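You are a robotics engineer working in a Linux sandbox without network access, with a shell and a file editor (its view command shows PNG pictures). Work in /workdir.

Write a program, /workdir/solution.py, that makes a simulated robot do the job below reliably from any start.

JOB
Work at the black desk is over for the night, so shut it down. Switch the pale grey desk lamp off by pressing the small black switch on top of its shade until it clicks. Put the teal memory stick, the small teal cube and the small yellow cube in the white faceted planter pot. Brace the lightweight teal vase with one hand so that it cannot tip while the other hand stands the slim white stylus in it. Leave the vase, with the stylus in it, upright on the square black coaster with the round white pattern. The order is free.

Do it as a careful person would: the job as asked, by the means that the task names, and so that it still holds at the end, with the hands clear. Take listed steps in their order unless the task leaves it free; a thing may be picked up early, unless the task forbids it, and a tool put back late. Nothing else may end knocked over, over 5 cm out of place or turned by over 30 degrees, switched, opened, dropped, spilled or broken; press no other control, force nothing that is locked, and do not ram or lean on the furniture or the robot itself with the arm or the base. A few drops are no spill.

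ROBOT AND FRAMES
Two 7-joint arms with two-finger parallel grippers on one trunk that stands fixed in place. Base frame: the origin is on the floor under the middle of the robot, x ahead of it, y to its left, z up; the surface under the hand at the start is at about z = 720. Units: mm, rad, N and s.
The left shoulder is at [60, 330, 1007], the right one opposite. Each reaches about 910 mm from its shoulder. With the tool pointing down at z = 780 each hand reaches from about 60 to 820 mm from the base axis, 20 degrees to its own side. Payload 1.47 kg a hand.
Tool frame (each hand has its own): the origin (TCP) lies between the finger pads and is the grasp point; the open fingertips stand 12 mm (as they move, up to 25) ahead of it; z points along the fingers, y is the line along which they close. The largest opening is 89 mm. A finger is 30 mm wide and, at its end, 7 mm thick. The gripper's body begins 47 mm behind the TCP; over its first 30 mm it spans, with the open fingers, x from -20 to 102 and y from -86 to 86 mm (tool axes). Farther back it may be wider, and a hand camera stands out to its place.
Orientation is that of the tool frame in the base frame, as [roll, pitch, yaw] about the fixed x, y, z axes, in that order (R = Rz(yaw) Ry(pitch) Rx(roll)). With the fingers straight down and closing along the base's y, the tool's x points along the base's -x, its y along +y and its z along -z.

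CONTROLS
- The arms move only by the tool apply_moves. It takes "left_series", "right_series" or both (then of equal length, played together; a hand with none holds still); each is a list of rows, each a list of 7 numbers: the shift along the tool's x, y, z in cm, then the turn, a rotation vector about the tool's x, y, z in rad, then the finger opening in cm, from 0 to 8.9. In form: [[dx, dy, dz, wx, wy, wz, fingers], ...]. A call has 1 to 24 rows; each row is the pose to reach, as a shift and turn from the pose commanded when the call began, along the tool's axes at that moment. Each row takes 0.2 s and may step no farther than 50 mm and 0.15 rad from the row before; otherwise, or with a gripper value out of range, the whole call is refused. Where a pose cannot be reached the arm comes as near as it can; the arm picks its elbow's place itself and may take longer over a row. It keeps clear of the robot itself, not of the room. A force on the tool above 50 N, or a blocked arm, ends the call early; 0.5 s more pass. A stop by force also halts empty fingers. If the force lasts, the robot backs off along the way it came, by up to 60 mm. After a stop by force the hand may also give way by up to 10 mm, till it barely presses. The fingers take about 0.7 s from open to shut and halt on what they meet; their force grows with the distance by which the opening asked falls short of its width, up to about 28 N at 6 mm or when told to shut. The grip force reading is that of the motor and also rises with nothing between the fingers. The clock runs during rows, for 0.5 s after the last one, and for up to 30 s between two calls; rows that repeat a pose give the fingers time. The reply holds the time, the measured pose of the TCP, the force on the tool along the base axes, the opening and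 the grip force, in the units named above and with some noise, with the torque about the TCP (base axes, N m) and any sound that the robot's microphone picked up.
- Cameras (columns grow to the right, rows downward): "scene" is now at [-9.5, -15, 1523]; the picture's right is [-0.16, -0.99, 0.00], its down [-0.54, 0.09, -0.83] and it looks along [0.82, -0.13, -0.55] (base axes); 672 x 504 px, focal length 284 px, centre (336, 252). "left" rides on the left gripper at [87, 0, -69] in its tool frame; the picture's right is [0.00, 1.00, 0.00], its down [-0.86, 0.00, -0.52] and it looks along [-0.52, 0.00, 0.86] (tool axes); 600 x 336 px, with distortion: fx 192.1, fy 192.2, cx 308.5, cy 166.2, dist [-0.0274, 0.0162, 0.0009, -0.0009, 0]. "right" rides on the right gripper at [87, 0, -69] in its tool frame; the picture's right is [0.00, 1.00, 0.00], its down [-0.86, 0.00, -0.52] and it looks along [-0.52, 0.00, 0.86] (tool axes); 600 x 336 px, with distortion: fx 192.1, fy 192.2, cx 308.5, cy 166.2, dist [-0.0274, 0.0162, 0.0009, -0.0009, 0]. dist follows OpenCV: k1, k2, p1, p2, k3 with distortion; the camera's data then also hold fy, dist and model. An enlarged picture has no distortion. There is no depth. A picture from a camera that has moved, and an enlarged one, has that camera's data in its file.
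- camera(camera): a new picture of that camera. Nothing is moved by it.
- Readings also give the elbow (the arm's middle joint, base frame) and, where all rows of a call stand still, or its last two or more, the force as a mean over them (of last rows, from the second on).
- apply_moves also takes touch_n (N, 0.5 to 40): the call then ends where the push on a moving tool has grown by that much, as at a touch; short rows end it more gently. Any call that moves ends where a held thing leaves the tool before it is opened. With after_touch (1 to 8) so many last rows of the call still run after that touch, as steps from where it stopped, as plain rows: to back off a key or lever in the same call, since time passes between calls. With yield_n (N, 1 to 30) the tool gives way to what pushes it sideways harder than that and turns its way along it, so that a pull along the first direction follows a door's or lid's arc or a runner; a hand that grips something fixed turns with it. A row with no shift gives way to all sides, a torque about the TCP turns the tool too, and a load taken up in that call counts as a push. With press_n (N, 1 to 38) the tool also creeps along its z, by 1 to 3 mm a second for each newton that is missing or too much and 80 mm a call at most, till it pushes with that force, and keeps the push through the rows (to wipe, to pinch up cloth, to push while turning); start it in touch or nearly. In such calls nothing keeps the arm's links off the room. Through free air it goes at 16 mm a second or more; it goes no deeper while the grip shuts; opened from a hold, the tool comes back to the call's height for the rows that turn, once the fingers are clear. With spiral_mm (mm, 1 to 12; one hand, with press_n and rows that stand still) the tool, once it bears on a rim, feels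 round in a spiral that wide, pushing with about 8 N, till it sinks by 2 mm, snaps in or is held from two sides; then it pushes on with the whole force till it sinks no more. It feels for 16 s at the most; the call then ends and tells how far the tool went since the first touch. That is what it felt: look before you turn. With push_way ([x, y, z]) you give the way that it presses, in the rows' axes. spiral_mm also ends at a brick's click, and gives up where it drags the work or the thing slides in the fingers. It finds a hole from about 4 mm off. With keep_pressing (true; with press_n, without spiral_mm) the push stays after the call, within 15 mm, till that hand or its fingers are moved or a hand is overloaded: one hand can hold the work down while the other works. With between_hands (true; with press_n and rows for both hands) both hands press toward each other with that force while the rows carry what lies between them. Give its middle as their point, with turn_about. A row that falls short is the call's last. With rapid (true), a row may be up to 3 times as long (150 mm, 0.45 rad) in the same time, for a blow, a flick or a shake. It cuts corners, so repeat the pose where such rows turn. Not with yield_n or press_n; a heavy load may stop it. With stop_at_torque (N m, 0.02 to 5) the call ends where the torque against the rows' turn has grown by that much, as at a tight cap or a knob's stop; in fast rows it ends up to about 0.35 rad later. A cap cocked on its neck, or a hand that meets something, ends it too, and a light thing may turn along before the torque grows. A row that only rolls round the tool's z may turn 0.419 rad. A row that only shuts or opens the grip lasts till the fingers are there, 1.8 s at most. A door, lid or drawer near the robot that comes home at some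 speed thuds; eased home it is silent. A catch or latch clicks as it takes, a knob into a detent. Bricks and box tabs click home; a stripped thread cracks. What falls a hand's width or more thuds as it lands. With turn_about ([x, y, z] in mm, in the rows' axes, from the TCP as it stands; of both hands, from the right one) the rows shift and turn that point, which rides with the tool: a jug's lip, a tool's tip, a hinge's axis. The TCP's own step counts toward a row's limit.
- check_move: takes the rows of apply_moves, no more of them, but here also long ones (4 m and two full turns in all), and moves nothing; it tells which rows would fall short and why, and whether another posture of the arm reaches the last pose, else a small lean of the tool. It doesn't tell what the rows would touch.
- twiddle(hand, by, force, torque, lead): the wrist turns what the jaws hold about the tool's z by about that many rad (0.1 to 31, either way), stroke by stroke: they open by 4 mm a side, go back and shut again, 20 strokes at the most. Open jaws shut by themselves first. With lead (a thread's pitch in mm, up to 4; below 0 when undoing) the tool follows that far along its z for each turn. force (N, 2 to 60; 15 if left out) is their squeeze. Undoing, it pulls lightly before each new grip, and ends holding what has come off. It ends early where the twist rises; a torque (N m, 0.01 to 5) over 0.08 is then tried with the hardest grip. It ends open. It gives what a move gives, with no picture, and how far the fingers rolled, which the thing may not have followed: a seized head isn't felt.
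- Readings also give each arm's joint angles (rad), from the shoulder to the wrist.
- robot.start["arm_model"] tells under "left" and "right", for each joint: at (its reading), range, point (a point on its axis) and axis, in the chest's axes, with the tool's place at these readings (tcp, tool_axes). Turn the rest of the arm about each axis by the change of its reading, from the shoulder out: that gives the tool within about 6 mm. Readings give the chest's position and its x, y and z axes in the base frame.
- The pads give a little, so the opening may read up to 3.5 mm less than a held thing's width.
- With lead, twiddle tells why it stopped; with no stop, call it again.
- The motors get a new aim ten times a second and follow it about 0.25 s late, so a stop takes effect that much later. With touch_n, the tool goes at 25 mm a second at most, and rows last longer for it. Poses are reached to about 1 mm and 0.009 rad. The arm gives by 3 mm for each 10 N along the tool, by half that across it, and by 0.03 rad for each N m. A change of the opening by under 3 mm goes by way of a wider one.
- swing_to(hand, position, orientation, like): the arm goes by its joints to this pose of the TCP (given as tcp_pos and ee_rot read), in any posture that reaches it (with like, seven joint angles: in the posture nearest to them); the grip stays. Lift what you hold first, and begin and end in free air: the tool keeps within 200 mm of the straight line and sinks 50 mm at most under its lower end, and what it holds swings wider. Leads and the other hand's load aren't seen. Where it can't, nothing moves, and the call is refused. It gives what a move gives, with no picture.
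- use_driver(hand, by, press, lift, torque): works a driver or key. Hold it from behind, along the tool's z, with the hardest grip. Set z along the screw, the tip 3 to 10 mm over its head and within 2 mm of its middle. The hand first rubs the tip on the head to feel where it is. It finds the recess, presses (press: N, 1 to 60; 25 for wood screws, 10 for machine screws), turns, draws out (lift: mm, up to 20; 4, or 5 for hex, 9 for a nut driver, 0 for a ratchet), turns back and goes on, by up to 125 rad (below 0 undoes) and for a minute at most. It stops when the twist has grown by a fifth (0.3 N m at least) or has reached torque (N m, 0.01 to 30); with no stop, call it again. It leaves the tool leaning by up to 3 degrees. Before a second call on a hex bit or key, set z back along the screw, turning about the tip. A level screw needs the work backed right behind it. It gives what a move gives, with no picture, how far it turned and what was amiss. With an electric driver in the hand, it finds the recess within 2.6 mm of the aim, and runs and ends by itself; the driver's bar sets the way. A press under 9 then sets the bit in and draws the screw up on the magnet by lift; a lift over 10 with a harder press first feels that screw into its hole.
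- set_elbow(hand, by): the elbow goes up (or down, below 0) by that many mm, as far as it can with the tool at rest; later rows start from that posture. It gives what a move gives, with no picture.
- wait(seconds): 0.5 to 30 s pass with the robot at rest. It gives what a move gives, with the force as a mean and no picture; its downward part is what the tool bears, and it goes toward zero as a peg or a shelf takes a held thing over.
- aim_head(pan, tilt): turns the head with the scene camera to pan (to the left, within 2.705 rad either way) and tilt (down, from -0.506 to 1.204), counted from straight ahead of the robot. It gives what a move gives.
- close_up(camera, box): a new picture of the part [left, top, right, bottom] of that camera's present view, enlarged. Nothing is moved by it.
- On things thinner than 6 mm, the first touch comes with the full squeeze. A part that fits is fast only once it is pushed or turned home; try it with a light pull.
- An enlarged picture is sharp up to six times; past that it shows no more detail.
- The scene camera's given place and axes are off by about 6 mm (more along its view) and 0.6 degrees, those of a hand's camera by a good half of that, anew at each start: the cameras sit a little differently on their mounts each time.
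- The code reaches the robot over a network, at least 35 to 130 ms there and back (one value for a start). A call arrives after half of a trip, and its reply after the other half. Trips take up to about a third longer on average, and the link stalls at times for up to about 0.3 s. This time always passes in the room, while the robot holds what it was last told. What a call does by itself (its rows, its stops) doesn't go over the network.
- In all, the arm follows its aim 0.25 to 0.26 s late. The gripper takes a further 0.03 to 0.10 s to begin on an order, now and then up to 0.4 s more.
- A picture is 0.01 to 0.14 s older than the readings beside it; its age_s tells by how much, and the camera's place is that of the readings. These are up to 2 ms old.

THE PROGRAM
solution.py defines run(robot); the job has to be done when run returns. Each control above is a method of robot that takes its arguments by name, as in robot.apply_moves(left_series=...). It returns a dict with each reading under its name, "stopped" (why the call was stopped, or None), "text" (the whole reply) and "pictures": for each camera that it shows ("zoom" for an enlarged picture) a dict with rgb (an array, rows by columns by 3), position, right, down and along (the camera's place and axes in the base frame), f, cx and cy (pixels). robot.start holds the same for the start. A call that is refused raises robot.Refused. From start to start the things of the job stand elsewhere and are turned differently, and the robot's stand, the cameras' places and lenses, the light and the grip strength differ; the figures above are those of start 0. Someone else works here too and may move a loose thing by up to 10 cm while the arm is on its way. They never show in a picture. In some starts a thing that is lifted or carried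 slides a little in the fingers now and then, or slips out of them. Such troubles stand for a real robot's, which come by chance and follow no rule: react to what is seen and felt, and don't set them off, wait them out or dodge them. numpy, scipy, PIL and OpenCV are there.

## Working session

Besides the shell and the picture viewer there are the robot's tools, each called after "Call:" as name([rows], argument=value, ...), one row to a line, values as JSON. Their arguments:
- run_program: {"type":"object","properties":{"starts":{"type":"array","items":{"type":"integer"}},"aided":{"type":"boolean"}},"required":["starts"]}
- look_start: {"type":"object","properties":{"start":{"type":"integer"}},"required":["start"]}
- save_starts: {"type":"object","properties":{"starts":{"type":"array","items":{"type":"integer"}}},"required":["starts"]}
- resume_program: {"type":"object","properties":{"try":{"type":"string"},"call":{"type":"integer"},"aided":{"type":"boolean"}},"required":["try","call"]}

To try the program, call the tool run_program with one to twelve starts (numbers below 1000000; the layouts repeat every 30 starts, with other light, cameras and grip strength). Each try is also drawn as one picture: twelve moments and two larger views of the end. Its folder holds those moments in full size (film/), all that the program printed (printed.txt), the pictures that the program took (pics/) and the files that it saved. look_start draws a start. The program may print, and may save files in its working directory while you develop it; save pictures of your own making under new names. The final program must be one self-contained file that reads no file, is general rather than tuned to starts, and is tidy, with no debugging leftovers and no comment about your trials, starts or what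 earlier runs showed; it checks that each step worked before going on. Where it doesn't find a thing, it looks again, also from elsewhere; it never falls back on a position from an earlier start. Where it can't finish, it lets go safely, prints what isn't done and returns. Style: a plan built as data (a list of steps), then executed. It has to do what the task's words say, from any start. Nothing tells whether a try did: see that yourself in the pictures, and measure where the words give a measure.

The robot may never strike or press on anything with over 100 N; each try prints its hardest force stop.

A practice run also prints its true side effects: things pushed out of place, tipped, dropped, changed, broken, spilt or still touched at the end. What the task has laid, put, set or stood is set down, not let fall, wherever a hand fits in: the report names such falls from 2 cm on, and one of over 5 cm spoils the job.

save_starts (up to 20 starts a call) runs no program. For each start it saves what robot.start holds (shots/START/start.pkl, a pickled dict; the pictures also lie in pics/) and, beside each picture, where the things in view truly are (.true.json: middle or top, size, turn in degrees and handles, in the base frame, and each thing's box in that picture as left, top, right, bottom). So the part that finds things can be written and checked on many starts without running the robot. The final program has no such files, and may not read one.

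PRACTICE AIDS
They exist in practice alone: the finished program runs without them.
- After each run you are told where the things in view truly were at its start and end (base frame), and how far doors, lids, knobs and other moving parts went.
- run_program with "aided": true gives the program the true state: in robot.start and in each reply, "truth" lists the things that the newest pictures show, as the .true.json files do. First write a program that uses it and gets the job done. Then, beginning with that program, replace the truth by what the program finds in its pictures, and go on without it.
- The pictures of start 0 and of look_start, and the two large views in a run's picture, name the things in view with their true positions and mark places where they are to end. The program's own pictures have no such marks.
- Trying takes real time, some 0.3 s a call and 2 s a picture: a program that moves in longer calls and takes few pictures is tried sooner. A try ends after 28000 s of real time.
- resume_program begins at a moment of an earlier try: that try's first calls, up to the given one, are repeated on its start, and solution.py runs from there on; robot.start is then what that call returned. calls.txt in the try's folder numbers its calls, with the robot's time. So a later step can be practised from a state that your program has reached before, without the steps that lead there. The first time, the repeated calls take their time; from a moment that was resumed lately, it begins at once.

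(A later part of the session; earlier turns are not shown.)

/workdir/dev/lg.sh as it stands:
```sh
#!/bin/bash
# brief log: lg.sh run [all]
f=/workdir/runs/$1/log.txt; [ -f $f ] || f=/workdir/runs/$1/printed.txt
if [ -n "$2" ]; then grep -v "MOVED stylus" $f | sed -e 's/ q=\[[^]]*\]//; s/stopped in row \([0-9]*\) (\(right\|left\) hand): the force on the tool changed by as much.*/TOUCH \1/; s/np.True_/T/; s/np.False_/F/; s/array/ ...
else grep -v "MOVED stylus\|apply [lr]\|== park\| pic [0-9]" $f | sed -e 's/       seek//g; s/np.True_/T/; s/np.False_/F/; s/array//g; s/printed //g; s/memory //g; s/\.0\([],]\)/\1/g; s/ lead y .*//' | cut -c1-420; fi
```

Call:
run_program(starts=[203,205,206,207,208,209,226,215,217,222,225,218])

```text
start 203: the program ran to its end; ended at 358 s after 140 calls; force stops 0; side effects: none; picture: runs/029_start203/film.png
truly, at the start (base frame, mm): memory stick middle [360.0, 87.0, 724.0], turned -8.0 degrees; printed planter middle [497.0, 16.0, 752.0], turned 5.0 degrees; test cube middle [290.0, 51.0, 731.0], turned -7.0 degrees; test cube middle [256.0, 162.0, 731.0], turned 134.0 degrees; printed vase middle [465.0, -234.0, 780.0], turned -29.0 degrees; stylus middle [323.0, -143.0, 724.0], turned -115.0 degrees; coaster middle [582.0, -234.0, 722.0], turned 93.0 degrees; nozzle box middle [348.0, -475.0, 1074.0], turned -86.0 degrees; masking tape roll middle [475.0, -515.0, 1080.0], turned -90.0 degrees; laptop middle [603.0, 256.0, 949.0], turned -102.0 degrees; laptop lid middle [708.0, 234.0, 1131.0], turned to 113.0 degrees (shut 0.0, open 130.0); filament printer power button middle [528.0, -680.0, 1089.0], slid to -0.0 (shut 0.0, open 2.0); filament printer print head middle [709.0, -495.0, 1331.0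], slid to 0.2 (shut 0.0, open 200.0)
truly, at the end (base frame, mm): memory stick middle [496.0, 16.0, 750.0], turned 180.0 degrees; printed planter middle [495.0, 16.0, 752.0], turned 4.0 degrees; test cube middle [494.0, 5.0, 735.0], turned -95.0 degrees; test cube middle [495.0, 29.0, 735.0], turned -6.0 degrees; printed vase middle [582.0, -232.0, 784.0], turned -9.0 degrees; stylus middle [587.0, -235.0, 811.0], turned -30.0 degrees; coaster middle [582.0, -234.0, 722.0], turned 93.0 degrees; nozzle box middle [348.0, -475.0, 1074.0], turned -86.0 degrees; masking tape roll middle [475.0, -515.0, 1080.0], turned -90.0 degrees; laptop middle [603.0, 256.0, 949.0], turned -102.0 degrees; mouse middle [412.0, 311.0, 745.0], turned -104.0 degrees; magnet clip middle [562.0, 362.0, 818.0], turned -102.0 degrees; magnet clip middle [524.0, 183.0, 818.0], turned -102.0 degrees; mouse pad middle [400.0, 263.0, 721.0], turned -101.0 degrees; laptop lid middle [708.0, 234.0, 1131.0], turned to 113.0 degrees (shut 0.0, open 130.0); laptop stand middle [623.0, 252.0, 869.0], turned -102.0 degrees
truly, parts that move: laptop lid turns from 0 (shut) to 130 (open) degrees: 113 at the start, 113 to 113 on the way, 113 at the end; filament printer power button slides from 0 (shut) to 2 (open) mm: -0 at the start, -0 to -0 on the way, -0 at the end; filament printer print head slides from 0 (shut) to 200 (open) mm: 0.2 at the start, 0.2 to 0.2 on the way, 0.2 at the end; desk lamp head turns from -25 (shut) to 30 (open) degrees: 28 at the start, 28 to 28 on the way, 28 at the end; desk lamp arm turns from -40 (shut) to 10 (open) degrees: -25 at the start, -25 to -25 on the way, -25 at the end; desk lamp switch slides from 0 (shut) to 2 (open) mm: -0 at the start, -0 to 1.5 on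 the way, -0 at the end; desk down button slides from 0 (shut) to 2 (open) mm: -0 at the start, -0 to -0 on the way, -0 at the end; desk up button slides from 0 (shut) to 2 (open) mm: -0 at the start, -0 to -0 on the way, -0 at the end
The desk is shut down.

start 205: the program ran to its end; ended at 332 s after 134 calls; force stops 0; side effects: none; picture: runs/029_start205/film.png
truly, at the start (base frame, mm): memory stick middle [344.0, -49.0, 724.0], turned 45.0 degrees; printed planter middle [473.0, -175.0, 752.0], turned 110.0 degrees; test cube middle [256.0, 35.0, 731.0], turned -88.0 degrees; test cube middle [591.0, -62.0, 731.0], turned 158.0 degrees; printed vase middle [341.0, -289.0, 780.0], turned -41.0 degrees; stylus middle [300.0, -120.0, 724.0], turned 173.0 degrees; coaster middle [587.0, -207.0, 722.0], turned -97.0 degrees; nozzle box middle [348.0, -525.0, 1074.0], turned -86.0 degrees; masking tape roll middle [475.0, -565.0, 1080.0], turned -90.0 degrees; laptop middle [603.0, 206.0, 949.0], turned -102.0 degrees; laptop lid middle [708.0, 184.0, 1131.0], turned to 113.0 degrees (shut 0.0, open 130.0); filament printer print head middle [709.0, -545.0, 1331.0], slid to 0.2 (shut 0.0, open 200.0)
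truly, at the end (base frame, mm): memory stick middle [474.0, -178.0, 772.0], turned -40.0 degrees; printed planter middle [473.0, -175.0, 752.0], turned 110.0 degrees; test cube middle [474.0, -176.0, 735.0], turned -159.0 degrees; test cube middle [473.0, -174.0, 757.0], turned 130.0 degrees; printed vase middle [590.0, -208.0, 784.0], turned -42.0 degrees; stylus middle [593.0, -212.0, 811.0], turned -48.0 degrees; coaster middle [587.0, -207.0, 722.0], turned -97.0 degrees; nozzle box middle [348.0, -525.0, 1074.0], turned -86.0 degrees; laptop middle [603.0, 206.0, 949.0], turned -102.0 degrees; magnet clip middle [562.0, 312.0, 818.0], turned -102.0 degrees; mouse middle [412.0, 261.0, 745.0], turned -104.0 degrees; mouse pad middle [400.0, 213.0, 721.0], turned -101.0 degrees; magnet clip middle [524.0, 133.0, 818.0], turned -102.0 degrees; snack wrapper middle [360.0, 520.0, 723.0]; desk up button middle [226.0, -214.0, 688.0], slid to -0.0 (shut 0.0, open 2.0); desk down button middle [226.0, -192.0, 688.0], slid to -0.0 (shut 0.0, open 2.0)
truly, parts that move: laptop lid turns from 0 (shut) to 130 (open) degrees: 113 at the start, 113 to 113 on the way, 113 at the end; filament printer print head slides from 0 (shut) to 200 (open) mm: 0.2 at the start, 0.2 to 0.2 on the way, 0.2 at the end; desk lamp head turns from -25 (shut) to 30 (open) degrees: 28 at the start, 28 to 28 on the way, 28 at the end; desk lamp switch slides from 0 (shut) to 2 (open) mm: -0 at the start, -0 to 1.4 on the way, -0 at the end; desk lamp arm turns from -40 (shut) to 10 (open) degrees: -25 at the start, -25.3 to -25 on the way, -25.3 at the end; desk down button slides from 0 (shut) to 2 (open) mm: -0 at the start, -0 to -0 on the way, -0 at the end; desk up button slides from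 0 (shut) to 2 (open) mm: -0 at the start, -0 to -0 on the way, -0 at the end; powered speaker volume dial turns from 0 (shut) to 210 (open) degrees: 0 at the start, 0 to 0 on the way, 0 at the end
The desk is shut down.

start 206: the program ran to its end; ended at 352 s after 138 calls; force stops 0; side effects: none; picture: runs/029_start206/film.png
truly, at the start (base frame, mm): memory stick middle [349.0, -197.0, 724.0], turned -115.0 degrees; printed planter middle [579.0, -344.0, 752.0], turned 131.0 degrees; test cube middle [300.0, -191.0, 731.0], turned 159.0 degrees; test cube middle [476.0, -76.0, 731.0], turned -162.0 degrees; printed vase middle [460.0, -300.0, 780.0], turned -90.0 degrees; stylus middle [323.0, -370.0, 724.0], turned -180.0 degrees; coaster middle [479.0, -173.0, 722.0], turned 77.0 degrees; nozzle box middle [348.0, -575.0, 1074.0], turned -86.0 degrees; masking tape roll middle [475.0, -615.0, 1080.0], turned -90.0 degrees; laptop middle [603.0, 156.0, 949.0], turned -102.0 degrees; laptop lid middle [708.0, 134.0, 1131.0], turned to 113.0 degrees (shut 0.0, open 130.0); desk lamp head middle [748.0, -219.0, 1303.0], turned to 28.0 degrees (shut -25.0, open 30.0)
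truly, at the end (base frame, mm): memory stick middle [578.0, -345.0, 772.0], turned -100.0 degrees; printed planter middle [578.0, -343.0, 752.0], turned 131.0 degrees; test cube middle [577.0, -350.0, 735.0], turned 81.0 degrees; test cube middle [580.0, -346.0, 757.0], turned 160.0 degrees; printed vase middle [478.0, -172.0, 784.0], turned 170.0 degrees; stylus middle [474.0, -167.0, 811.0], turned -30.0 degrees; coaster middle [479.0, -173.0, 722.0], turned 76.0 degrees; nozzle box middle [348.0, -575.0, 1074.0], turned -86.0 degrees; magnet clip middle [562.0, 262.0, 818.0], turned -102.0 degrees; laptop middle [603.0, 156.0, 949.0], turned -102.0 degrees; mouse middle [412.0, 211.0, 745.0], turned -104.0 degrees; masking tape roll middle [475.0, -615.0, 1080.0], turned -90.0 degrees; snack wrapper middle [360.0, 470.0, 723.0]; mouse pad middle [400.0, 163.0, 721.0], turned -101.0 degrees; magnet clip middle [524.0, 83.0, 818.0], turned -102.0 degrees; laptop stand middle [623.0, 152.0, 869.0], turned -102.0 degrees
truly, parts that move: laptop lid turns from 0 (shut) to 130 (open) degrees: 113 at the start, 113 to 113 on the way, 113 at the end; desk lamp head turns from -25 (shut) to 30 (open) degrees: 28 at the start, 28 to 28 on the way, 28 at the end; desk lamp switch slides from 0 (shut) to 2 (open) mm: -0 at the start, -0 to 1.1 on the way, -0 at the end; desk lamp arm turns from -40 (shut) to 10 (open) degrees: -25 at the start, -25 to -25 on the way, -25 at the end; filament printer print head slides from 0 (shut) to 200 (open) mm: 0.2 at the start, 0.2 to 0.2 on the way, 0.2 at the end; desk down button slides from 0 (shut) to 2 (open) mm: -0 at the start, -0 to -0 on the way, -0 at the end; desk up button slides from 0 (shut) to 2 (open) mm: -0 at the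 start, -0 to -0 on the way, -0 at the end; powered speaker volume dial turns from 0 (shut) to 210 (open) degrees: 0 at the start, 0 to 0 on the way, 0 at the end
The desk is shut down.

start 207: the program ran to its end; ended at 350 s after 138 calls; force stops 0; side effects: none; picture: runs/029_start207/film.png
truly, at the start (base frame, mm): memory stick middle [397.0, 71.0, 724.0], turned -149.0 degrees; printed planter middle [416.0, -34.0, 752.0], turned 138.0 degrees; test cube middle [269.0, -12.0, 731.0], turned -142.0 degrees; test cube middle [558.0, -17.0, 731.0], turned 88.0 degrees; printed vase middle [460.0, -200.0, 780.0], turned -90.0 degrees; stylus middle [323.0, -176.0, 724.0], turned 146.0 degrees; coaster middle [569.0, -208.0, 722.0], turned -96.0 degrees; nozzle box middle [348.0, -475.0, 1074.0], turned -86.0 degrees; masking tape roll middle [475.0, -515.0, 1080.0], turned -90.0 degrees; laptop middle [603.0, 256.0, 949.0], turned -102.0 degrees; laptop lid middle [708.0, 234.0, 1131.0], turned to 113.0 degrees (shut 0.0, open 130.0); filament printer power button middle [528.0, -680.0, 1089.0], slid to -0.0 (shut 0.0, open 2.0); filament printer print head middle [709.0, -495.0, 1331.0], slid to 0.2 (shut 0.0, open 200.0)
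truly, at the end (base frame, mm): memory stick middle [414.0, -32.0, 772.0], turned 140.0 degrees; printed planter middle [418.0, -34.0, 752.0], turned 138.0 degrees; test cube middle [420.0, -30.0, 757.0], turned 78.0 degrees; printed vase middle [569.0, -208.0, 784.0], turned -109.0 degrees; stylus middle [568.0, -214.0, 811.0], turned 72.0 degrees; coaster middle [569.0, -208.0, 722.0], turned -96.0 degrees; nozzle box middle [348.0, -475.0, 1074.0], turned -86.0 degrees; laptop middle [603.0, 256.0, 949.0], turned -102.0 degrees; mouse middle [412.0, 311.0, 745.0], turned -104.0 degrees; magnet clip middle [562.0, 362.0, 818.0], turned -102.0 degrees; magnet clip middle [524.0, 183.0, 818.0], turned -102.0 degrees; masking tape roll middle [475.0, -515.0, 1080.0], turned -90.0 degrees; mouse pad middle [400.0, 263.0, 721.0], turned -101.0 degrees; printed jug middle [357.0, -800.0, 1165.0], turned -90.0 degrees; laptop lid middle [708.0, 234.0, 1131.0], turned to 113.0 degrees (shut 0.0, open 130.0); laptop stand middle [623.0, 252.0, 869.0], turned -102.0 degrees
truly, parts that move: laptop lid turns from 0 (shut) to 130 (open) degrees: 113 at the start, 113 to 113 on the way, 113 at the end; filament printer power button slides from 0 (shut) to 2 (open) mm: -0 at the start, -0 to -0 on the way, -0 at the end; filament printer print head slides from 0 (shut) to 200 (open) mm: 0.2 at the start, 0.2 to 0.2 on the way, 0.2 at the end; desk lamp head turns from -25 (shut) to 30 (open) degrees: 28 at the start, 28 to 29.1 on the way, 29.1 at the end; desk lamp arm turns from -40 (shut) to 10 (open) degrees: -25 at the start, -25 to -24.6 on the way, -24.6 at the end; desk lamp switch slides from 0 (shut) to 2 (open) mm: -0 at the start, -0 to 0.9 on the way, -0 at the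 end; desk down button slides from 0 (shut) to 2 (open) mm: -0 at the start, -0 to -0 on the way, -0 at the end; desk up button slides from 0 (shut) to 2 (open) mm: -0 at the start, -0 to -0 on the way, -0 at the end
The desk is shut down.

start 208: the program ran to its end; ended at 336 s after 137 calls; force stops 0; side effects: none; picture: runs/029_start208/film.png
truly, at the start (base frame, mm): memory stick middle [394.0, -37.0, 724.0], turned 118.0 degrees; printed planter middle [460.0, -151.0, 752.0], turned -30.0 degrees; test cube middle [401.0, 48.0, 731.0], turned -48.0 degrees; test cube middle [241.0, 145.0, 731.0], turned 80.0 degrees; printed vase middle [572.0, -264.0, 780.0], turned 89.0 degrees; stylus middle [276.0, -145.0, 724.0], turned -99.0 degrees; coaster middle [590.0, -160.0, 722.0], turned -90.0 degrees; nozzle box middle [348.0, -525.0, 1074.0], turned -86.0 degrees; masking tape roll middle [475.0, -565.0, 1080.0], turned -90.0 degrees; laptop middle [603.0, 206.0, 949.0], turned -102.0 degrees; laptop lid middle [708.0, 184.0, 1131.0], turned to 113.0 degrees (shut 0.0, open 130.0); filament printer print head middle [709.0, -545.0, 1331.0], slid to 0.2 (shut 0.0, open 200.0)
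truly, at the end (base frame, mm): memory stick middle [464.0, -151.0, 772.0], turned 60.0 degrees; printed planter middle [460.0, -151.0, 752.0], turned -30.0 degrees; test cube middle [462.0, -148.0, 735.0], turned -98.0 degrees; test cube middle [462.0, -152.0, 757.0], turned 40.0 degrees; printed vase middle [593.0, -162.0, 784.0], turned 50.0 degrees; stylus middle [588.0, -159.0, 811.0], turned 159.0 degrees; coaster middle [590.0, -160.0, 722.0], turned -90.0 degrees; nozzle box middle [348.0, -525.0, 1074.0], turned -86.0 degrees; masking tape roll middle [475.0, -565.0, 1080.0], turned -90.0 degrees; laptop middle [603.0, 206.0, 949.0], turned -102.0 degrees; magnet clip middle [562.0, 312.0, 818.0], turned -102.0 degrees; mouse middle [412.0, 261.0, 745.0], turned -104.0 degrees; mouse pad middle [400.0, 213.0, 721.0], turned -101.0 degrees; magnet clip middle [524.0, 133.0, 818.0], turned -102.0 degrees; snack wrapper middle [360.0, 520.0, 723.0]; desk up button middle [226.0, -214.0, 688.0], slid to -0.0 (shut 0.0, open 2.0)
truly, parts that move: laptop lid turns from 0 (shut) to 130 (open) degrees: 113 at the start, 113 to 113 on the way, 113 at the end; filament printer print head slides from 0 (shut) to 200 (open) mm: 0.2 at the start, 0.2 to 0.2 on the way, 0.2 at the end; desk lamp head turns from -25 (shut) to 30 (open) degrees: 28 at the start, 28 to 28 on the way, 28 at the end; desk lamp switch slides from 0 (shut) to 2 (open) mm: -0 at the start, -0 to 1.4 on the way, -0 at the end; desk lamp arm turns from -40 (shut) to 10 (open) degrees: -25 at the start, -25.2 to -25 on the way, -25.2 at the end; desk down button slides from 0 (shut) to 2 (open) mm: -0 at the start, -0 to -0 on the way, -0 at the end; desk up button slides from 0 (shut) to 2 (open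) mm: -0 at the start, -0 to -0 on the way, -0 at the end; powered speaker volume dial turns from 0 (shut) to 210 (open) degrees: 0 at the start, 0 to 0 on the way, 0 at the end
The desk is shut down.

start 209: the program ran to its end; ended at 330 s after 139 calls; force stops 0; side effects: none; picture: runs/029_start209/film.png
truly, at the start (base frame, mm): memory stick middle [495.0, -168.0, 724.0], turned -31.0 degrees; printed planter middle [517.0, -364.0, 752.0], turned -170.0 degrees; test cube middle [406.0, -226.0, 731.0], turned -8.0 degrees; test cube middle [496.0, -470.0, 731.0], turned -54.0 degrees; printed vase middle [368.0, -441.0, 780.0], turned 130.0 degrees; stylus middle [377.0, -344.0, 724.0], turned -135.0 degrees; coaster middle [650.0, -445.0, 722.0], turned -130.0 degrees; masking tape roll middle [219.0, -735.0, 1080.0], turned -135.0 degrees; nozzle box middle [158.0, -617.0, 1074.0], turned -131.0 degrees; filament printer power button middle [140.0, -890.0, 1089.0], slid to -0.0 (shut 0.0, open 2.0); filament printer heat button middle [101.0, -946.0, 1103.0], slid to -0.0 (shut 0.0, open 2.0); filament printer print head middle [399.0, -887.0, 1331.0], slid to 0.2 (shut 0.0, open 200.0); printed jug middle [-65.0, -854.0, 1165.0], turned -135.0 degrees; filament printer bed middle [283.0, -990.0, 1138.0], slid to 0.0 (shut -70.0, open 50.0); filament printer load button middle [73.0, -974.0, 1103.0], slid to -0.0 (shut 0.0, open 2.0); filament printer gantry arm middle [302.0, -1041.0, 1334.0], slid to -0.1 (shut -115.0, open 50.0)
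truly, at the end (base frame, mm): memory stick middle [518.0, -366.0, 772.0], turned -90.0 degrees; printed planter middle [517.0, -364.0, 752.0], turned -169.0 degrees; test cube middle [517.0, -365.0, 757.0], turned -50.0 degrees; printed vase middle [653.0, -450.0, 784.0], turned -152.0 degrees; stylus middle [659.0, -451.0, 811.0], turned -37.0 degrees; coaster middle [650.0, -445.0, 722.0], turned -130.0 degrees; nozzle box middle [158.0, -617.0, 1074.0], turned -131.0 degrees; masking tape roll middle [219.0, -735.0, 1080.0], turned -135.0 degrees
truly, parts that move: filament printer power button slides from 0 (shut) to 2 (open) mm: -0 at the start, -0 to -0 on the way, -0 at the end; filament printer heat button slides from 0 (shut) to 2 (open) mm: -0 at the start, -0 to -0 on the way, -0 at the end; filament printer print head slides from 0 (shut) to 200 (open) mm: 0.2 at the start, 0.2 to 0.2 on the way, 0.2 at the end; filament printer bed slides from -70 (shut) to 50 (open) mm: 0 at the start, 0 to 0 on the way, 0 at the end; filament printer load button slides from 0 (shut) to 2 (open) mm: -0 at the start, -0 to -0 on the way, -0 at the end; filament printer gantry arm slides from -115 (shut) to 50 (open) mm: -0.1 at the start, -0.1 to -0.1 on the way, -0.1 at the end; desk lamp head turns from -25 (shut) to 30 (open) degrees: 28 at the start, 28 to 28 on the way, 28 at the end; desk lamp arm turns from -40 (shut) to 10 (open) degrees: -25 at the start, -25 to -25 on the way, -25 at the end
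The desk is shut down.

start 226: the program ran to its end; ended at 387 s after 152 calls; force stops 0; side effects: none; picture: runs/029_start226/film.png
truly, at the start (base frame, mm): memory stick middle [393.0, -138.0, 724.0], turned 78.0 degrees; printed planter middle [561.0, -48.0, 752.0], turned -129.0 degrees; test cube middle [461.0, -108.0, 731.0], turned 113.0 degrees; test cube middle [463.0, 55.0, 731.0], turned 120.0 degrees; printed vase middle [621.0, -274.0, 780.0], turned 68.0 degrees; stylus middle [416.0, -295.0, 724.0], turned 155.0 degrees; coaster middle [640.0, -160.0, 722.0], turned -90.0 degrees; nozzle box middle [398.0, -525.0, 1074.0], turned -86.0 degrees; masking tape roll middle [525.0, -565.0, 1080.0], turned -90.0 degrees; laptop middle [653.0, 206.0, 949.0], turned -102.0 degrees
truly, at the end (base frame, mm): memory stick middle [568.0, -43.0, 750.0], turned -144.0 degrees; printed planter middle [561.0, -48.0, 752.0], turned -129.0 degrees; test cube middle [557.0, -63.0, 735.0], turned 167.0 degrees; printed vase middle [642.0, -161.0, 784.0], turned -14.0 degrees; stylus middle [647.0, -164.0, 811.0], turned 145.0 degrees; coaster middle [640.0, -160.0, 722.0], turned -90.0 degrees; nozzle box middle [398.0, -525.0, 1074.0], turned -86.0 degrees; masking tape roll middle [525.0, -565.0, 1080.0], turned -90.0 degrees; mouse middle [462.0, 261.0, 745.0], turned -104.0 degrees; laptop middle [653.0, 206.0, 949.0], turned -102.0 degrees; magnet clip middle [612.0, 312.0, 818.0], turned -102.0 degrees; mouse pad middle [450.0, 213.0, 721.0], turned -101.0 degrees; snack wrapper middle [410.0, 520.0, 723.0]; magnet clip middle [574.0, 133.0, 818.0], turned -102.0 degrees
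truly, parts that move: desk lamp head turns from -25 (shut) to 30 (open) degrees: 28 at the start, 28 to 28.2 on the way, 28.2 at the end; filament printer print head slides from 0 (shut) to 200 (open) mm: 0.2 at the start, 0.2 to 0.2 on the way, 0.2 at the end; desk lamp arm turns from -40 (shut) to 10 (open) degrees: -25 at the start, -25.1 to -25 on the way, -25.1 at the end; desk lamp switch slides from 0 (shut) to 2 (open) mm: -0 at the start, -0 to 1.6 on the way, -0 at the end; powered speaker volume dial turns from 0 (shut) to 210 (open) degrees: 0 at the start, 0 to 0 on the way, 0 at the end; desk down button slides from 0 (shut) to 2 (open) mm: -0 at the start, -0 to -0 on the way, -0 at the end; desk up button slides from 0 (shut) to 2 (open) mm: -0 at the start, -0 to -0 on the way, -0 at the end; game console power button slides from 0 (shut) to 2 (open) mm: -0 at the start, -0 to -0 on the way, -0 at the end
Setback: the yellow cube is not to be seen in the planter.
The desk is shut down.

start 215: the program ran to its end; ended at 350 s after 144 calls; force stops 0; side effects: none; picture: runs/029_start215/film.png
truly, at the start (base frame, mm): memory stick middle [358.0, -89.0, 724.0], turned 39.0 degrees; printed planter middle [557.0, -100.0, 752.0], turned -37.0 degrees; test cube middle [307.0, -151.0, 731.0], turned 168.0 degrees; test cube middle [313.0, -211.0, 731.0], turned -51.0 degrees; printed vase middle [457.0, -283.0, 780.0], turned 31.0 degrees; stylus middle [502.0, -211.0, 724.0], turned -180.0 degrees; coaster middle [640.0, -210.0, 722.0], turned -90.0 degrees; nozzle box middle [398.0, -575.0, 1074.0], turned -86.0 degrees; masking tape roll middle [525.0, -615.0, 1080.0], turned -90.0 degrees
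truly, at the end (base frame, mm): memory stick middle [554.0, -99.0, 772.0], turned 140.0 degrees; printed planter middle [557.0, -100.0, 752.0], turned -37.0 degrees; test cube middle [550.0, -95.0, 757.0], turned -37.0 degrees; printed vase middle [639.0, -210.0, 784.0], turned 73.0 degrees; stylus middle [645.0, -209.0, 811.0], turned -169.0 degrees; coaster middle [640.0, -210.0, 722.0], turned -90.0 degrees; masking tape roll middle [525.0, -615.0, 1080.0], turned -90.0 degrees; desk up button middle [276.0, -264.0, 688.0], slid to -0.0 (shut 0.0, open 2.0); desk down button middle [276.0, -242.0, 688.0], slid to -0.0 (shut 0.0, open 2.0)
truly, parts that move: desk lamp head turns from -25 (shut) to 30 (open) degrees: 28 at the start, 28 to 28 on the way, 28 at the end; desk lamp switch slides from 0 (shut) to 2 (open) mm: -0 at the start, -0 to 1.1 on the way, -0 at the end; filament printer print head slides from 0 (shut) to 200 (open) mm: 0.2 at the start, 0.2 to 0.2 on the way, 0.2 at the end; desk lamp arm turns from -40 (shut) to 10 (open) degrees: -25 at the start, -25.2 to -25 on the way, -25.2 at the end; powered speaker volume dial turns from 0 (shut) to 210 (open) degrees: 0 at the start, 0 to 0 on the way, 0 at the end; desk down button slides from 0 (shut) to 2 (open) mm: -0 at the start, -0 to -0 on the way, -0 at the end; desk up button slides from 0 (shut) to 2 (open) mm: -0 at the start, -0 to -0 on the way, -0 at the end; game console power button slides from 0 (shut) to 2 (open) mm: -0 at the start, -0 to -0 on the way, -0 at the end
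Setback: the stylus is not to be seen where it was.
The desk is shut down.

start 217: the program ran to its end; ended at 334 s after 138 calls; force stops 0; side effects: none; picture: runs/029_start217/film.png
truly, at the start (base frame, mm): memory stick middle [348.0, -22.0, 724.0], turned -22.0 degrees; printed planter middle [489.0, -149.0, 752.0], turned -162.0 degrees; test cube middle [355.0, -93.0, 731.0], turned -28.0 degrees; test cube middle [293.0, 71.0, 731.0], turned -56.0 degrees; printed vase middle [392.0, -244.0, 780.0], turned -124.0 degrees; stylus middle [450.0, 32.0, 724.0], turned 94.0 degrees; coaster middle [634.0, -33.0, 722.0], turned 170.0 degrees; nozzle box middle [398.0, -475.0, 1074.0], turned -86.0 degrees; masking tape roll middle [525.0, -515.0, 1080.0], turned -90.0 degrees; laptop middle [653.0, 256.0, 949.0], turned -102.0 degrees
truly, at the end (base frame, mm): memory stick middle [486.0, -148.0, 772.0], turned -40.0 degrees; printed planter middle [488.0, -148.0, 752.0], turned -162.0 degrees; test cube middle [487.0, -149.0, 757.0], turned -19.0 degrees; printed vase middle [632.0, -33.0, 784.0], turned -144.0 degrees; stylus middle [638.0, -31.0, 811.0], turned 14.0 degrees; coaster middle [634.0, -33.0, 722.0], turned 170.0 degrees; nozzle box middle [398.0, -475.0, 1074.0], turned -86.0 degrees; masking tape roll middle [525.0, -515.0, 1080.0], turned -90.0 degrees; mouse middle [462.0, 311.0, 745.0], turned -104.0 degrees; laptop middle [653.0, 256.0, 949.0], turned -102.0 degrees; mouse pad middle [450.0, 263.0, 721.0], turned -101.0 degrees; magnet clip middle [612.0, 362.0, 818.0], turned -102.0 degrees; magnet clip middle [574.0, 183.0, 818.0], turned -102.0 degrees; snack wrapper middle [410.0, 570.0, 723.0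]; laptop stand middle [673.0, 252.0, 869.0], turned -102.0 degrees; laptop lid middle [758.0, 234.0, 1131.0], turned to 113.0 degrees (shut 0.0, open 130.0)
truly, parts that move: desk lamp head turns from -25 (shut) to 30 (open) degrees: 28 at the start, 28 to 28.6 on the way, 28.6 at the end; filament printer print head slides from 0 (shut) to 200 (open) mm: 0.2 at the start, 0.2 to 0.2 on the way, 0.2 at the end; desk lamp arm turns from -40 (shut) to 10 (open) degrees: -25 at the start, -25 to -24.7 on the way, -24.7 at the end; desk lamp switch slides from 0 (shut) to 2 (open) mm: -0 at the start, -0 to 1.4 on the way, -0 at the end; powered speaker volume dial turns from 0 (shut) to 210 (open) degrees: 0 at the start, 0 to 0 on the way, 0 at the end; desk down button slides from 0 (shut) to 2 (open) mm: -0 at the start, -0 to -0 on the way, -0 at the end; desk up button slides from 0 (shut) to 2 (open) mm: -0 at the start, -0 to -0 on the way, -0 at the end; game console power button slides from 0 (shut) to 2 (open) mm: -0 at the start, -0 to -0 on the way, -0 at the end
The desk is shut down.

start 222: the program ran to its end; ended at 338 s after 136 calls; force stops 0; side effects: none; picture: runs/029_start222/film.png
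truly, at the start (base frame, mm): memory stick middle [434.0, -10.0, 724.0], turned -24.0 degrees; printed planter middle [559.0, -8.0, 752.0], turned -92.0 degrees; test cube middle [355.0, -55.0, 731.0], turned 178.0 degrees; test cube middle [436.0, 75.0, 731.0], turned -122.0 degrees; printed vase middle [496.0, -170.0, 780.0], turned 117.0 degrees; stylus middle [379.0, -259.0, 724.0], turned 31.0 degrees; coaster middle [640.0, -110.0, 722.0], turned -90.0 degrees; nozzle box middle [398.0, -475.0, 1074.0], turned -86.0 degrees; masking tape roll middle [525.0, -515.0, 1080.0], turned -90.0 degrees; laptop middle [653.0, 256.0, 949.0], turned -102.0 degrees
truly, at the end (base frame, mm): memory stick middle [557.0, -6.0, 772.0], turned -40.0 degrees; printed planter middle [559.0, -8.0, 752.0], turned -92.0 degrees; test cube middle [555.0, -4.0, 757.0], turned -130.0 degrees; printed vase middle [643.0, -110.0, 784.0], turned 114.0 degrees; stylus middle [644.0, -117.0, 811.0], turned -88.0 degrees; coaster middle [640.0, -110.0, 722.0], turned -90.0 degrees; nozzle box middle [398.0, -475.0, 1074.0], turned -86.0 degrees; masking tape roll middle [525.0, -515.0, 1080.0], turned -90.0 degrees; mouse middle [462.0, 311.0, 745.0], turned -104.0 degrees; laptop middle [653.0, 256.0, 949.0], turned -102.0 degrees; mouse pad middle [450.0, 263.0, 721.0], turned -101.0 degrees; magnet clip middle [612.0, 362.0, 818.0], turned -102.0 degrees; magnet clip middle [574.0, 183.0, 818.0], turned -102.0 degrees; desk up button middle [276.0, -164.0, 688.0], slid to -0.0 (shut 0.0, open 2.0); desk down button middle [276.0, -142.0, 688.0], slid to -0.0 (shut 0.0, open 2.0); snack wrapper middle [410.0, 570.0, 723.0]
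truly, parts that move: desk lamp head turns from -25 (shut) to 30 (open) degrees: 28 at the start, 28 to 28 on the way, 28 at the end; filament printer print head slides from 0 (shut) to 200 (open) mm: 0.2 at the start, 0.2 to 0.2 on the way, 0.2 at the end; desk lamp arm turns from -40 (shut) to 10 (open) degrees: -25 at the start, -25.2 to -25 on the way, -25.2 at the end; desk lamp switch slides from 0 (shut) to 2 (open) mm: -0 at the start, -0 to 1.5 on the way, -0 at the end; desk down button slides from 0 (shut) to 2 (open) mm: -0 at the start, -0 to -0 on the way, -0 at the end; desk up button slides from 0 (shut) to 2 (open) mm: -0 at the start, -0 to -0 on the way, -0 at the end; powered speaker volume dial turns from 0 (shut) to 210 (open) degrees: 0 at the start, 0 to 0 on the way, 0 at the end; game console power button slides from 0 (shut) to 2 (open) mm: -0 at the start, -0 to -0 on the way, -0 at the end
The desk is shut down.

start 225: the program ran to its end; ended at 677 s after 277 calls; force stops 0; side effects: none; picture: runs/029_start225/film.png
truly, at the start (base frame, mm): memory stick middle [366.0, 49.0, 724.0], turned 150.0 degrees; printed planter middle [528.0, -75.0, 752.0], turned -17.0 degrees; test cube middle [323.0, 2.0, 731.0], turned -29.0 degrees; test cube middle [292.0, -48.0, 731.0], turned -7.0 degrees; printed vase middle [471.0, -288.0, 780.0], turned 21.0 degrees; stylus middle [348.0, -192.0, 724.0], turned -122.0 degrees; coaster middle [611.0, -243.0, 722.0], turned 86.0 degrees; nozzle box middle [398.0, -525.0, 1074.0], turned -86.0 degrees; masking tape roll middle [525.0, -565.0, 1080.0], turned -90.0 degrees; laptop middle [653.0, 206.0, 949.0], turned -102.0 degrees
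truly, at the end (base frame, mm): memory stick middle [526.0, -74.0, 750.0], turned -170.0 degrees; printed planter middle [527.0, -75.0, 752.0], turned -17.0 degrees; test cube middle [539.0, -86.0, 735.0], turned -42.0 degrees; printed vase middle [609.0, -242.0, 784.0], turned 83.0 degrees; stylus middle [608.0, -246.0, 810.0], turned -133.0 degrees; coaster middle [611.0, -243.0, 722.0], turned 86.0 degrees; nozzle box middle [398.0, -525.0, 1074.0], turned -86.0 degrees; masking tape roll middle [525.0, -565.0, 1080.0], turned -90.0 degrees; desk up button middle [276.0, -214.0, 688.0], slid to -0.0 (shut 0.0, open 2.0); desk down button middle [276.0, -192.0, 688.0], slid to -0.0 (shut 0.0, open 2.0); laptop middle [653.0, 206.0, 949.0], turned -102.0 degrees
truly, parts that move: desk lamp head turns from -25 (shut) to 30 (open) degrees: 28 at the start, 28 to 28.7 on the way, 28.7 at the end; filament printer print head slides from 0 (shut) to 200 (open) mm: 0.2 at the start, 0.2 to 0.2 on the way, 0.2 at the end; desk lamp arm turns from -40 (shut) to 10 (open) degrees: -25 at the start, -25 to -24.6 on the way, -24.7 at the end; desk lamp switch slides from 0 (shut) to 2 (open) mm: -0 at the start, -0 to 1.2 on the way, -0 at the end; desk down button slides from 0 (shut) to 2 (open) mm: -0 at the start, -0 to -0 on the way, -0 at the end; desk up button slides from 0 (shut) to 2 (open) mm: -0 at the start, -0 to -0 on the way, -0 at the end; powered speaker volume dial turns from 0 (shut) to 210 (open) degrees: 0 at the start, 0 to 0 on the way, 0 at the end; game console power button slides from 0 (shut) to 2 (open) mm: -0 at the start, -0 to -0 on the way, -0 at the end
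Setback: the yellow cube is not to be seen in the planter.
Setback: the yellow cube is not to be seen in the planter.
Setback: the yellow cube is not to be seen where it was.
Setback: the hands cannot both get to the vase.
Setback: not to be found: yellow cube.
Setback: not to be found: yellow cube.
Setback: not to be found: yellow cube.
Setback: not to be found: yellow cube.
Setback: not to be found: yellow cube.
Setback: not to be found: yellow cube.
Not done: put the yellow cube in the planter.

start 218: the program ran to its end; ended at 324 s after 133 calls; force stops 0; side effects: none; picture: runs/029_start218/film.png
truly, at the start (base frame, mm): memory stick middle [408.0, -46.0, 724.0], turned -123.0 degrees; printed planter middle [619.0, -120.0, 752.0], turned 96.0 degrees; test cube middle [380.0, -141.0, 731.0], turned -35.0 degrees; test cube middle [456.0, -210.0, 731.0], turned 135.0 degrees; printed vase middle [316.0, -245.0, 780.0], turned 87.0 degrees; stylus middle [302.0, -14.0, 724.0], turned 85.0 degrees; coaster middle [640.0, -237.0, 722.0], turned 174.0 degrees; nozzle box middle [398.0, -525.0, 1074.0], turned -86.0 degrees; masking tape roll middle [525.0, -565.0, 1080.0], turned -90.0 degrees; laptop middle [653.0, 206.0, 949.0], turned -102.0 degrees
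truly, at the end (base frame, mm): memory stick middle [618.0, -123.0, 772.0], turned -100.0 degrees; printed planter middle [620.0, -120.0, 752.0], turned 96.0 degrees; test cube middle [619.0, -119.0, 757.0], turned 140.0 degrees; printed vase middle [644.0, -236.0, 784.0], turned 128.0 degrees; stylus middle [649.0, -232.0, 811.0], turned 32.0 degrees; coaster middle [640.0, -237.0, 722.0], turned 174.0 degrees; nozzle box middle [398.0, -525.0, 1074.0], turned -86.0 degrees; masking tape roll middle [525.0, -565.0, 1080.0], turned -90.0 degrees; mouse middle [462.0, 261.0, 745.0], turned -104.0 degrees; laptop middle [653.0, 206.0, 949.0], turned -102.0 degrees; magnet clip middle [612.0, 312.0, 818.0], turned -102.0 degrees; mouse pad middle [450.0, 213.0, 721.0], turned -101.0 degrees; snack wrapper middle [410.0, 520.0, 723.0]; magnet clip middle [574.0, 133.0, 818.0], turned -102.0 degrees
truly, parts that move: desk lamp head turns from -25 (shut) to 30 (open) degrees: 28 at the start, 28 to 29.3 on the way, 29.3 at the end; filament printer print head slides from 0 (shut) to 200 (open) mm: 0.2 at the start, 0.2 to 0.2 on the way, 0.2 at the end; desk lamp switch slides from 0 (shut) to 2 (open) mm: -0 at the start, -0 to 1.6 on the way, -0 at the end; desk lamp arm turns from -40 (shut) to 10 (open) degrees: -25 at the start, -25 to -24.4 on the way, -24.4 at the end; powered speaker volume dial turns from 0 (shut) to 210 (open) degrees: 0 at the start, 0 to 0 on the way, 0 at the end; desk down button slides from 0 (shut) to 2 (open) mm: -0 at the start, -0 to -0 on the way, -0 at the end; desk up button slides from 0 (shut) to 2 (open) mm: -0 at the start, -0 to -0 on the way, -0 at the end; game console power button slides from 0 (shut) to 2 (open) mm: -0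 at the start, -0 to -0 on the way, -0 at the end
The desk is shut down.
```

```bash
cd /workdir; dev/lg.sh 029_start225 all 220 | head -150; ls runs/029_start225/ runs/029_start225/pics | head -120
```

```text
  [1] camera left pic 1
    >> calibrate [-2.6 -2.5  2.2]
  [2] camera right pic 2
    >> calibrate [0.5 4.  2. ]
  [3] aim_head  pic 2
  [4] camera scene pic 3
  [5] close_up scene pic 4
    >> find_desk (([ 296.4, -348.1,    0. ]), 0.0)
== switch_lamp_off
  [6] t=4.2 (0+3s) apply r1 [326.9, -330.0, 1229.4] F=[-0.05, 0.04, -0.06] w=40.2  
  [7] t=10.2 (1+12s) apply r24 [577.9, -195.2, 1418.1] F=[-0.1, -0.5, 0.5] w=40.2  
  [8] t=12.3 (0+5s) apply r7 [658.1, -154.4, 1444.0] F=[0.1, 0.6, 0.5] w=40.1  
  [9] camera right pic 5
    >> sight_switch 1
  [10] t=16.2 (1+6s) apply r12 [694.1, -243.4, 1437.2] F=[-0.4, 0.6, -0.3] w=40.1  
       posture off by 0.12
  [11] camera right pic 6
    >> sight_switch 1
    >> align_desk (([ 750.2, -196.2, 1424.1]), ([ 280.3, -344.4,    0. ]), ([0., 0., 0.]), [])
  [12] t=17.1 (0+2s) apply r1 [694.0, -243.1, 1437.3] F=[-0.04, 0.06, 0.16] w=40.1  
  [13] t=19.7 (1+5s) apply r5 [707.3, -196.6, 1459.4] F=[-1.0, -0.3, 0.7] w=40.6  
  [14] camera right pic 7
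    >> lamp_glow 0.811
  [15] t=21.0 (0+2s) apply r3 [716.7, -191.8, 1436.8] F=[-0.2, 0.0, 1.1] w=40.1  
  [16] t=24.4 (0+10s) apply r20 [719.9, -190.8, 1429.4] F=[-0.2, -0.1, 0.7] w=40.3 TOUCH 14
  [17] t=25.8 (0+8s) apply r4 [716.6, -191.8, 1437.6] F=[-0.5, -0.4, 0.4] w=40.3  
  [18] t=26.9 (0+3s) apply r3 [708.5, -196.4, 1458.8] F=[0.6, 0.2, 0.3] w=40.3  
  [19] camera right pic 8
    >> lamp_glow 0.645
== park left
== park right
  [20] close_up scene pic 9
       seek vase 0.99       seek planter 0.96       seek coaster 0.98       seek stylus 0.99       seek yellow cube 0.87       seek teal cube 0.94       seek memory stick 0.91    >> survey vase [488.0, -290.0] 0; planter
  [21] t=38.8 (7+19s) apply r22 [392.3, -96.3, 920.2] F=[0.2, 0.3, 0.2] w=40.3  
  [22] camera right pic 10
       seek vase 0.96       seek planter 0.87       seek coaster 0.44       seek stylus 0.99       seek yellow cube 0.08       seek teal cube 0.50       seek memory stick 0.57       seek vase 0.99       seek planter 0.96
    >> align_head [-19.6   3.1   0.3]
== stow teal cube
== pick teal cube  
  [23] t=48.3 (8+15s) apply r4 [319.0, 4.5, 832.0] F=[0.4, 0.1, -0.1] w=40.3  
  [24] camera right pic 11
       seek vase 0.15       seek planter 0.82       seek teal cube 0.96    >> glance teal cube [322.0, 4.0] 62 lead y [-3.0, -6.0, -7.0, -5.0, 0.0, 1.0, 0.0]
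  [25] t=50.8 (1+5s) apply r5 [322.5, 3.8, 770.7] F=[-0.3, -0.6, 0.4] w=40.3  
  [26] t=52.7 (0+5s) apply r7 [322.2, 3.7, 754.1] F=[-0.1, -0.8, 0.4] w=40.3  
  [27] t=53.7 (0+4s) apply r1 [322.2, 3.7, 754.1] F=[0.24, 0.02, -0.03] w=22.0  
  [28] t=55.0 (0+8s) apply r4 [321.2, 4.1, 789.9] F=[-0.9, 0.1, 0.1] w=22.0  
  [29] t=62.8 (7+20s) apply r8 [547.9, -94.8, 847.4] F=[-0.2, 0.1, 0.6] w=22.0  
  [30] camera right pic 12
       seek vase 0.90       seek planter 0.82    >> glance planter [526.0, -74.0] 46
  [31] t=64.9 (1+5s) apply r3 [527.9, -73.9, 831.8] F=[0.5, 0.2, -0.5] w=22.0  
  [32] t=70.3 (0+16s) apply r24 [526.7, -75.4, 765.5] F=[0.3, 0.5, -0.2] w=22.0  
  [33] t=71.2 (0+4s) apply r1 [526.8, -75.4, 765.7] F=[-0.06, 0.16, 0.12] w=28.8  
  [34] t=73.6 (0+6s) apply r9 [549.3, -92.5, 845.8] F=[1.2, -0.7, -0.8] w=28.8  
  [35] camera right pic 13
    >> seen_in_planter (T, [])
== park left
== park right
  [36] t=77.6 (2+9s) apply r10 [328.8, -331.9, 1048.8] F=[-0.7, -0.2, -1.1] w=28.8  
  [37] close_up scene pic 14
       seek vase 0.99       seek planter 0.96       seek coaster 0.98       seek stylus 0.98       seek yellow cube 0.87       seek teal cube 0.42       seek memory stick 0.91    >> survey vase [468.0, -287.0] 0; planter
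== stow yellow cube
== pick yellow cube  
  [38] t=85.7 (14+13s) apply r1 [328.6, -332.4, 1049.1] F=[-0.19, 0.12, -0.05] w=40.2  
  [39] t=91.0 (5+9s) apply r10 [293.1, -46.8, 829.2] F=[-0.5, -0.2, 0.3] w=40.2  
  [40] camera right pic 15
       seek vase 0.44       seek planter 0.69       seek yellow cube 0.84    >> glance yellow cube [290.0, -48.0] -8 lead y [-4.0, -6.0, -7.0, -5.0, 0.0, 1.0, 0.0]
  [41] t=93.6 (3+7s) apply r4 [290.0, -46.8, 772.1] F=[-0.2, -0.5, 0.2] w=40.2  
  [42] t=95.5 (0+5s) apply r7 [290.3, -48.8, 756.0] F=[-0.2, -0.2, 0.6] w=40.2  
  [43] t=97.5 (0+10s) apply r1 [289.3, -48.9, 755.9] F=[-0.04, 0.15, 0.02] w=22.0  
  [44] t=98.8 (0+7s) apply r4 [290.5, -46.7, 791.0] F=[0.2, -0.7, -0.2] w=22.0  
  [45] t=105.8 (6+19s) apply r5 [449.7, -5.3, 839.6] F=[0.1, 0.8, -0.8] w=22.0  
  [46] t=108.5 (0+10s) apply r7 [544.8, -93.2, 845.0] F=[0.3, -0.1, 1.3] w=22.0  
  [47] camera right pic 16
       seek vase 0.90       seek planter 0.77    >> glance planter [526.0, -74.0] -5
  [48] t=110.7 (1+4s) apply r3 [524.3, -73.3, 834.0] F=[0.0, 1.0, -0.6] w=22.0  
  [49] t=115.4 (0+13s) apply r24 [525.5, -73.5, 783.0] F=[-0.1, 0.4, 1.2] w=22.0 TOUCH 20
  [50] t=117.1 (0+7s) apply r1 [525.5, -74.8, 781.9] F=[0.17, -0.08, 0.12] w=28.9  
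  [51] t=119.3 (0+4s) apply r8 [548.2, -91.7, 844.8] F=[0.6, 0.2, -0.4] w=28.9  
  [52] camera right pic 17
    >> seen_in_planter (F, [])
Setback: the yellow cube is not to be seen in the planter.
== recover
  [53] t=120.3 (0+2s) apply r1 [548.3, -91.7, 844.7] F=[-0.06, -0.02, 0.06] w=36.8  
  [54] t=122.1 (0+4s) apply r6 [548.5, -91.9, 931.5] F=[-0.4, -1.0, 0.6] w=36.8  
== park left
== park right
  [55] t=126.2 (1+9s) apply r12 [332.1, -334.4, 1228.8] F=[0.5, -0.2, -0.7] w=36.8  
  [56] close_up scene pic 18
       seek vase 0.99       seek planter 0.97       seek coaster 0.98       seek stylus 0.99       seek yellow cube 0.29       seek teal cube 0.42       seek memory stick 0.91    >> survey vase [468.0, -287.0] 0; planter
== stow yellow cube
  [57] t=136.5 (7+13s) apply r12 [600.1, -165.8, 921.5] F=[-0.7, 0.5, 0.0] w=36.8  
  [58] camera right pic 19
       seek yellow cube 0.15    >> scan vase [468.0, -287.0] 0; planter [524.0, -75.0] -4; coaster [609.0, -243.0] 85; stylus [346.0, -190.0] 58; memory stick [364.0, 49.0] 151
  [59] t=140.4 (7+6s) apply r9 [491.7, -87.5, 893.7] F=[0.0, -1.0, -0.7] w=36.8  
  [60] camera right pic 20
       seek yellow cube 0.37    >> scan vase [468.0, -287.0] 0; planter [524.0, -75.0] -4; coaster [609.0, -243.0] 85; stylus [346.0, -190.0] 58; memory stick [364.0, 49.0] 151
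  [61] t=144.1 (5+6s) apply r7 [458.6, -246.1, 921.0] F=[0.5, -0.1, 0.4] w=36.8  
  [62] camera right pic 21
       seek yellow cube 0.12    >> scan vase [468.0, -287.0] 0; planter [524.0, -75.0] -4; coaster [609.0, -243.0] 85; stylus [346.0, -190.0] 58; memory stick [364.0, 49.0] 151
  [63] t=147.3 (3+5s) apply r5 [550.5, -213.7, 920.5] F=[0.2, -0.9, -0.1] w=36.8  
  [64] camera right pic 22
       seek yellow cube 0.17    >> scan vase [468.0, -287.0] 0; planter [524.0, -75.0] -4; coaster [609.0, -243.0] 85; stylus [346.0, -190.0] 58; memory stick [364.0, 49.0] 151
  [65] t=151.5 (3+7s) apply r10 [329.6, 93.2, 922.2] F=[0.0, 0.3, -0.3] w=36.8  
  [66] camera right pic 23
       seek yellow cube 0.29    >> scan vase [468.0, -287.0] 0; planter [524.0, -75.0] -4; coaster [609.0, -243.0] 85; stylus [346.0, -190.0] 58; memory stick [364.0, 49.0] 151
  [67] t=156.3 (4+9s) apply r12 [526.9, -73.8, 854.8] F=[-0.4, 0.7, -0.1] w=36.8  
  [68] camera right pic 24
    >> seen_in_planter (F, [])
Setback: the yellow cube is not to be seen in the planter.
== recover
  [69] t=157.4 (0+2s) apply r1 [527.0, -73.7, 855.2] F=[0.09, -0.17, 0.02] w=44.8  
  [70] t=159.2 (0+4s) apply r6 [526.2, -73.8, 941.5] F=[0.4, -0.2, 0.9] w=44.8  
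== park left
== park right
  [71] t=160.2 (0+2s) apply r1 [526.2, -73.7, 941.5] F=[0.37, -0.03, 0.11] w=39.7  
  [72] t=165.4 (2+10s) apply r17 [330.5, -328.8, 1049.7] F=[0.2, 0.5, 0.0] w=39.7  
  [73] close_up scene pic 25
       seek vase 0.99       seek planter 0.97       seek coaster 0.98       seek stylus 0.98       seek yellow cube 0.29       seek teal cube 0.43       seek memory stick 0.91    >> survey vase [468.0, -287.0] 0; planter
== stow yellow cube
  [74] t=175.0 (16+17s) apply r9 [550.1, -127.1, 920.3] F=[-0.4, 0.2, 0.2] w=39.7  
  [75] camera right pic 26
       seek yellow cube 0.38    >> scan vase [468.0, -287.0] 0; planter [524.0, -75.0] -5; coaster [609.0, -243.0] 86; stylus [346.0, -190.0] 58; memory stick [364.0, 49.0] 151
  [76] t=178.3 (3+6s) apply r5 [401.4, -15.4, 933.7] F=[0.3, -0.4, 0.4] w=39.7  
  [77] camera right pic 27
       seek yellow cube 0.38    >> scan vase [468.0, -287.0] 0; planter [524.0, -75.0] -5; coaster [609.0, -243.0] 86; stylus [346.0, -190.0] 58; memory stick [364.0, 49.0] 151
  [78] t=181.6 (2+6s) apply r5 [446.9, -183.5, 916.8] F=[0.7, 0.3, 0.1] w=39.7  
  [79] camera right pic 28
       seek yellow cube 0.12    >> scan vase [468.0, -287.0] 0; planter [524.0, -75.0] -5; coaster [609.0, -243.0] 86; stylus [346.0, -190.0] 58; memory stick [364.0, 49.0] 151
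  [80] t=185.8 (1+9s) apply r12 [563.9, -193.1, 921.6] F=[-0.1, 0.4, -1.0] w=39.7  
  [81] camera right pic 29
       seek yellow cube 0.52    >> scan vase [468.0, -287.0] 0; planter [524.0, -75.0] -5; coaster [609.0, -243.0] 86; stylus [346.0, -190.0] 58; memory stick [364.0, 49.0] 151; yellow cube [394.0, 90.0] 57
== pick yellow cube  
  [82] t=191.7 (2+11s) apply r15 [393.8, 89.8, 828.0] F=[0.5, -0.3, 0.6] w=39.7  
  [83] camera right pic 30
       seek vase 0.35       seek planter 0.81       seek yellow cube 0.35    >> glance yellow cube NOT SEEN lead y [-3.0, -5.0, -7.0, -5.0, 0.0, 1.0, 0.0]
Setback: the yellow cube is not to be seen where it was.
== recover
  [84] t=194.1 (1+4s) apply r1 [393.3, 90.2, 828.2] F=[-0.08, 0.02, -0.08] w=47.9  
  [85] t=195.9 (0+4s) apply r6 [392.8, 89.6, 912.9] F=[-0.5, -0.2, 0.6] w=47.9  
== park left
== park right
  [86] t=196.8 (0+3s) apply r1 [392.8, 89.7, 913.1] F=[0.1, -0.17, 0.38] w=40.1  
  [87] t=201.2 (2+8s) apply r12 [328.6, -331.8, 1051.2] F=[1.1, 1.0, -0.7] w=40.1  
  [88] close_up scene pic 31
       seek vase 0.99       seek planter 0.97       seek coaster 0.98       seek stylus 0.99       seek yellow cube 0.29       seek teal cube 0.42       seek memory stick 0.91    >> survey vase [468.0, -287.0] 0; planter
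== stow memory stick
== pick memory stick  
  [89] t=207.3 (6+10s) apply r1 [328.9, -331.5, 1051.5] F=[0.02, 0.12, 0.1] w=35.7  
  [90] t=213.5 (2+12s) apply r18 [366.7, 50.2, 818.6] F=[0.3, 1.1, -0.4] w=35.7  
  [91] camera right pic 32
runs/029_start225/:
calls.txt
film
film.png
log.txt
pics
printed.txt
solution.py
state.jsonl

runs/029_start225/pics:
000_left.json
000_left.png
000_right.json
000_right.png
000_scene.json
000_scene.png
001_left.json
001_left.png
002_right.json
002_right.png
004_scene.json
004_scene.png
005_zoom.json
005_zoom.png
010_right.json
010_right.png
013_right.json
013_right.png
016_right.json
016_right.png
022_right.json
022_right.png
023_zoom.json
023_zoom.png
026_right.json
026_right.png
029_right.json
029_right.png
037_right.json
037_right.png
043_right.json
043_right.png
046_zoom.json
046_zoom.png
051_right.json
051_right.png
060_right.json
060_right.png
066_right.json
066_right.png
071_zoom.json
071_zoom.png
074_right.json
074_right.png
076_right.json
076_right.png
079_right.json
079_right.png
081_right.json
081_right.png
083_right.json
083_right.png
086_right.json
086_right.png
092_zoom.json
092_zoom.png
095_right.json
095_right.png
097_right.json
097_right.png
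099_right.json
099_right.png
102_right.json
102_right.png
104_right.json
104_right.png
110_zoom.json
110_zoom.png
114_right.json
114_right.png
121_right.json
121_right.png
127_right.json
127_right.png
129_zoom.json
129_zoom.png
133_right.json
133_right.png
147_right.json
147_right.png
161_zoom.json
161_zoom.png
165_right.json
165_right.png
179_right.json
179_right.png
192_left.json
192_left.png
196_left.json
196_left.png
205_left.json
205_left.png
211_zoom.json
211_zoom.png
215_right.json
215_right.png
221_right.json
221_right.png
222_zoom.json
222_zoom.png
232_zoom.json
232_zoom.png
234_right.json
234_right.png
236_right.json
236_right.png
238_right.json
238_right.png
240_right.json
```

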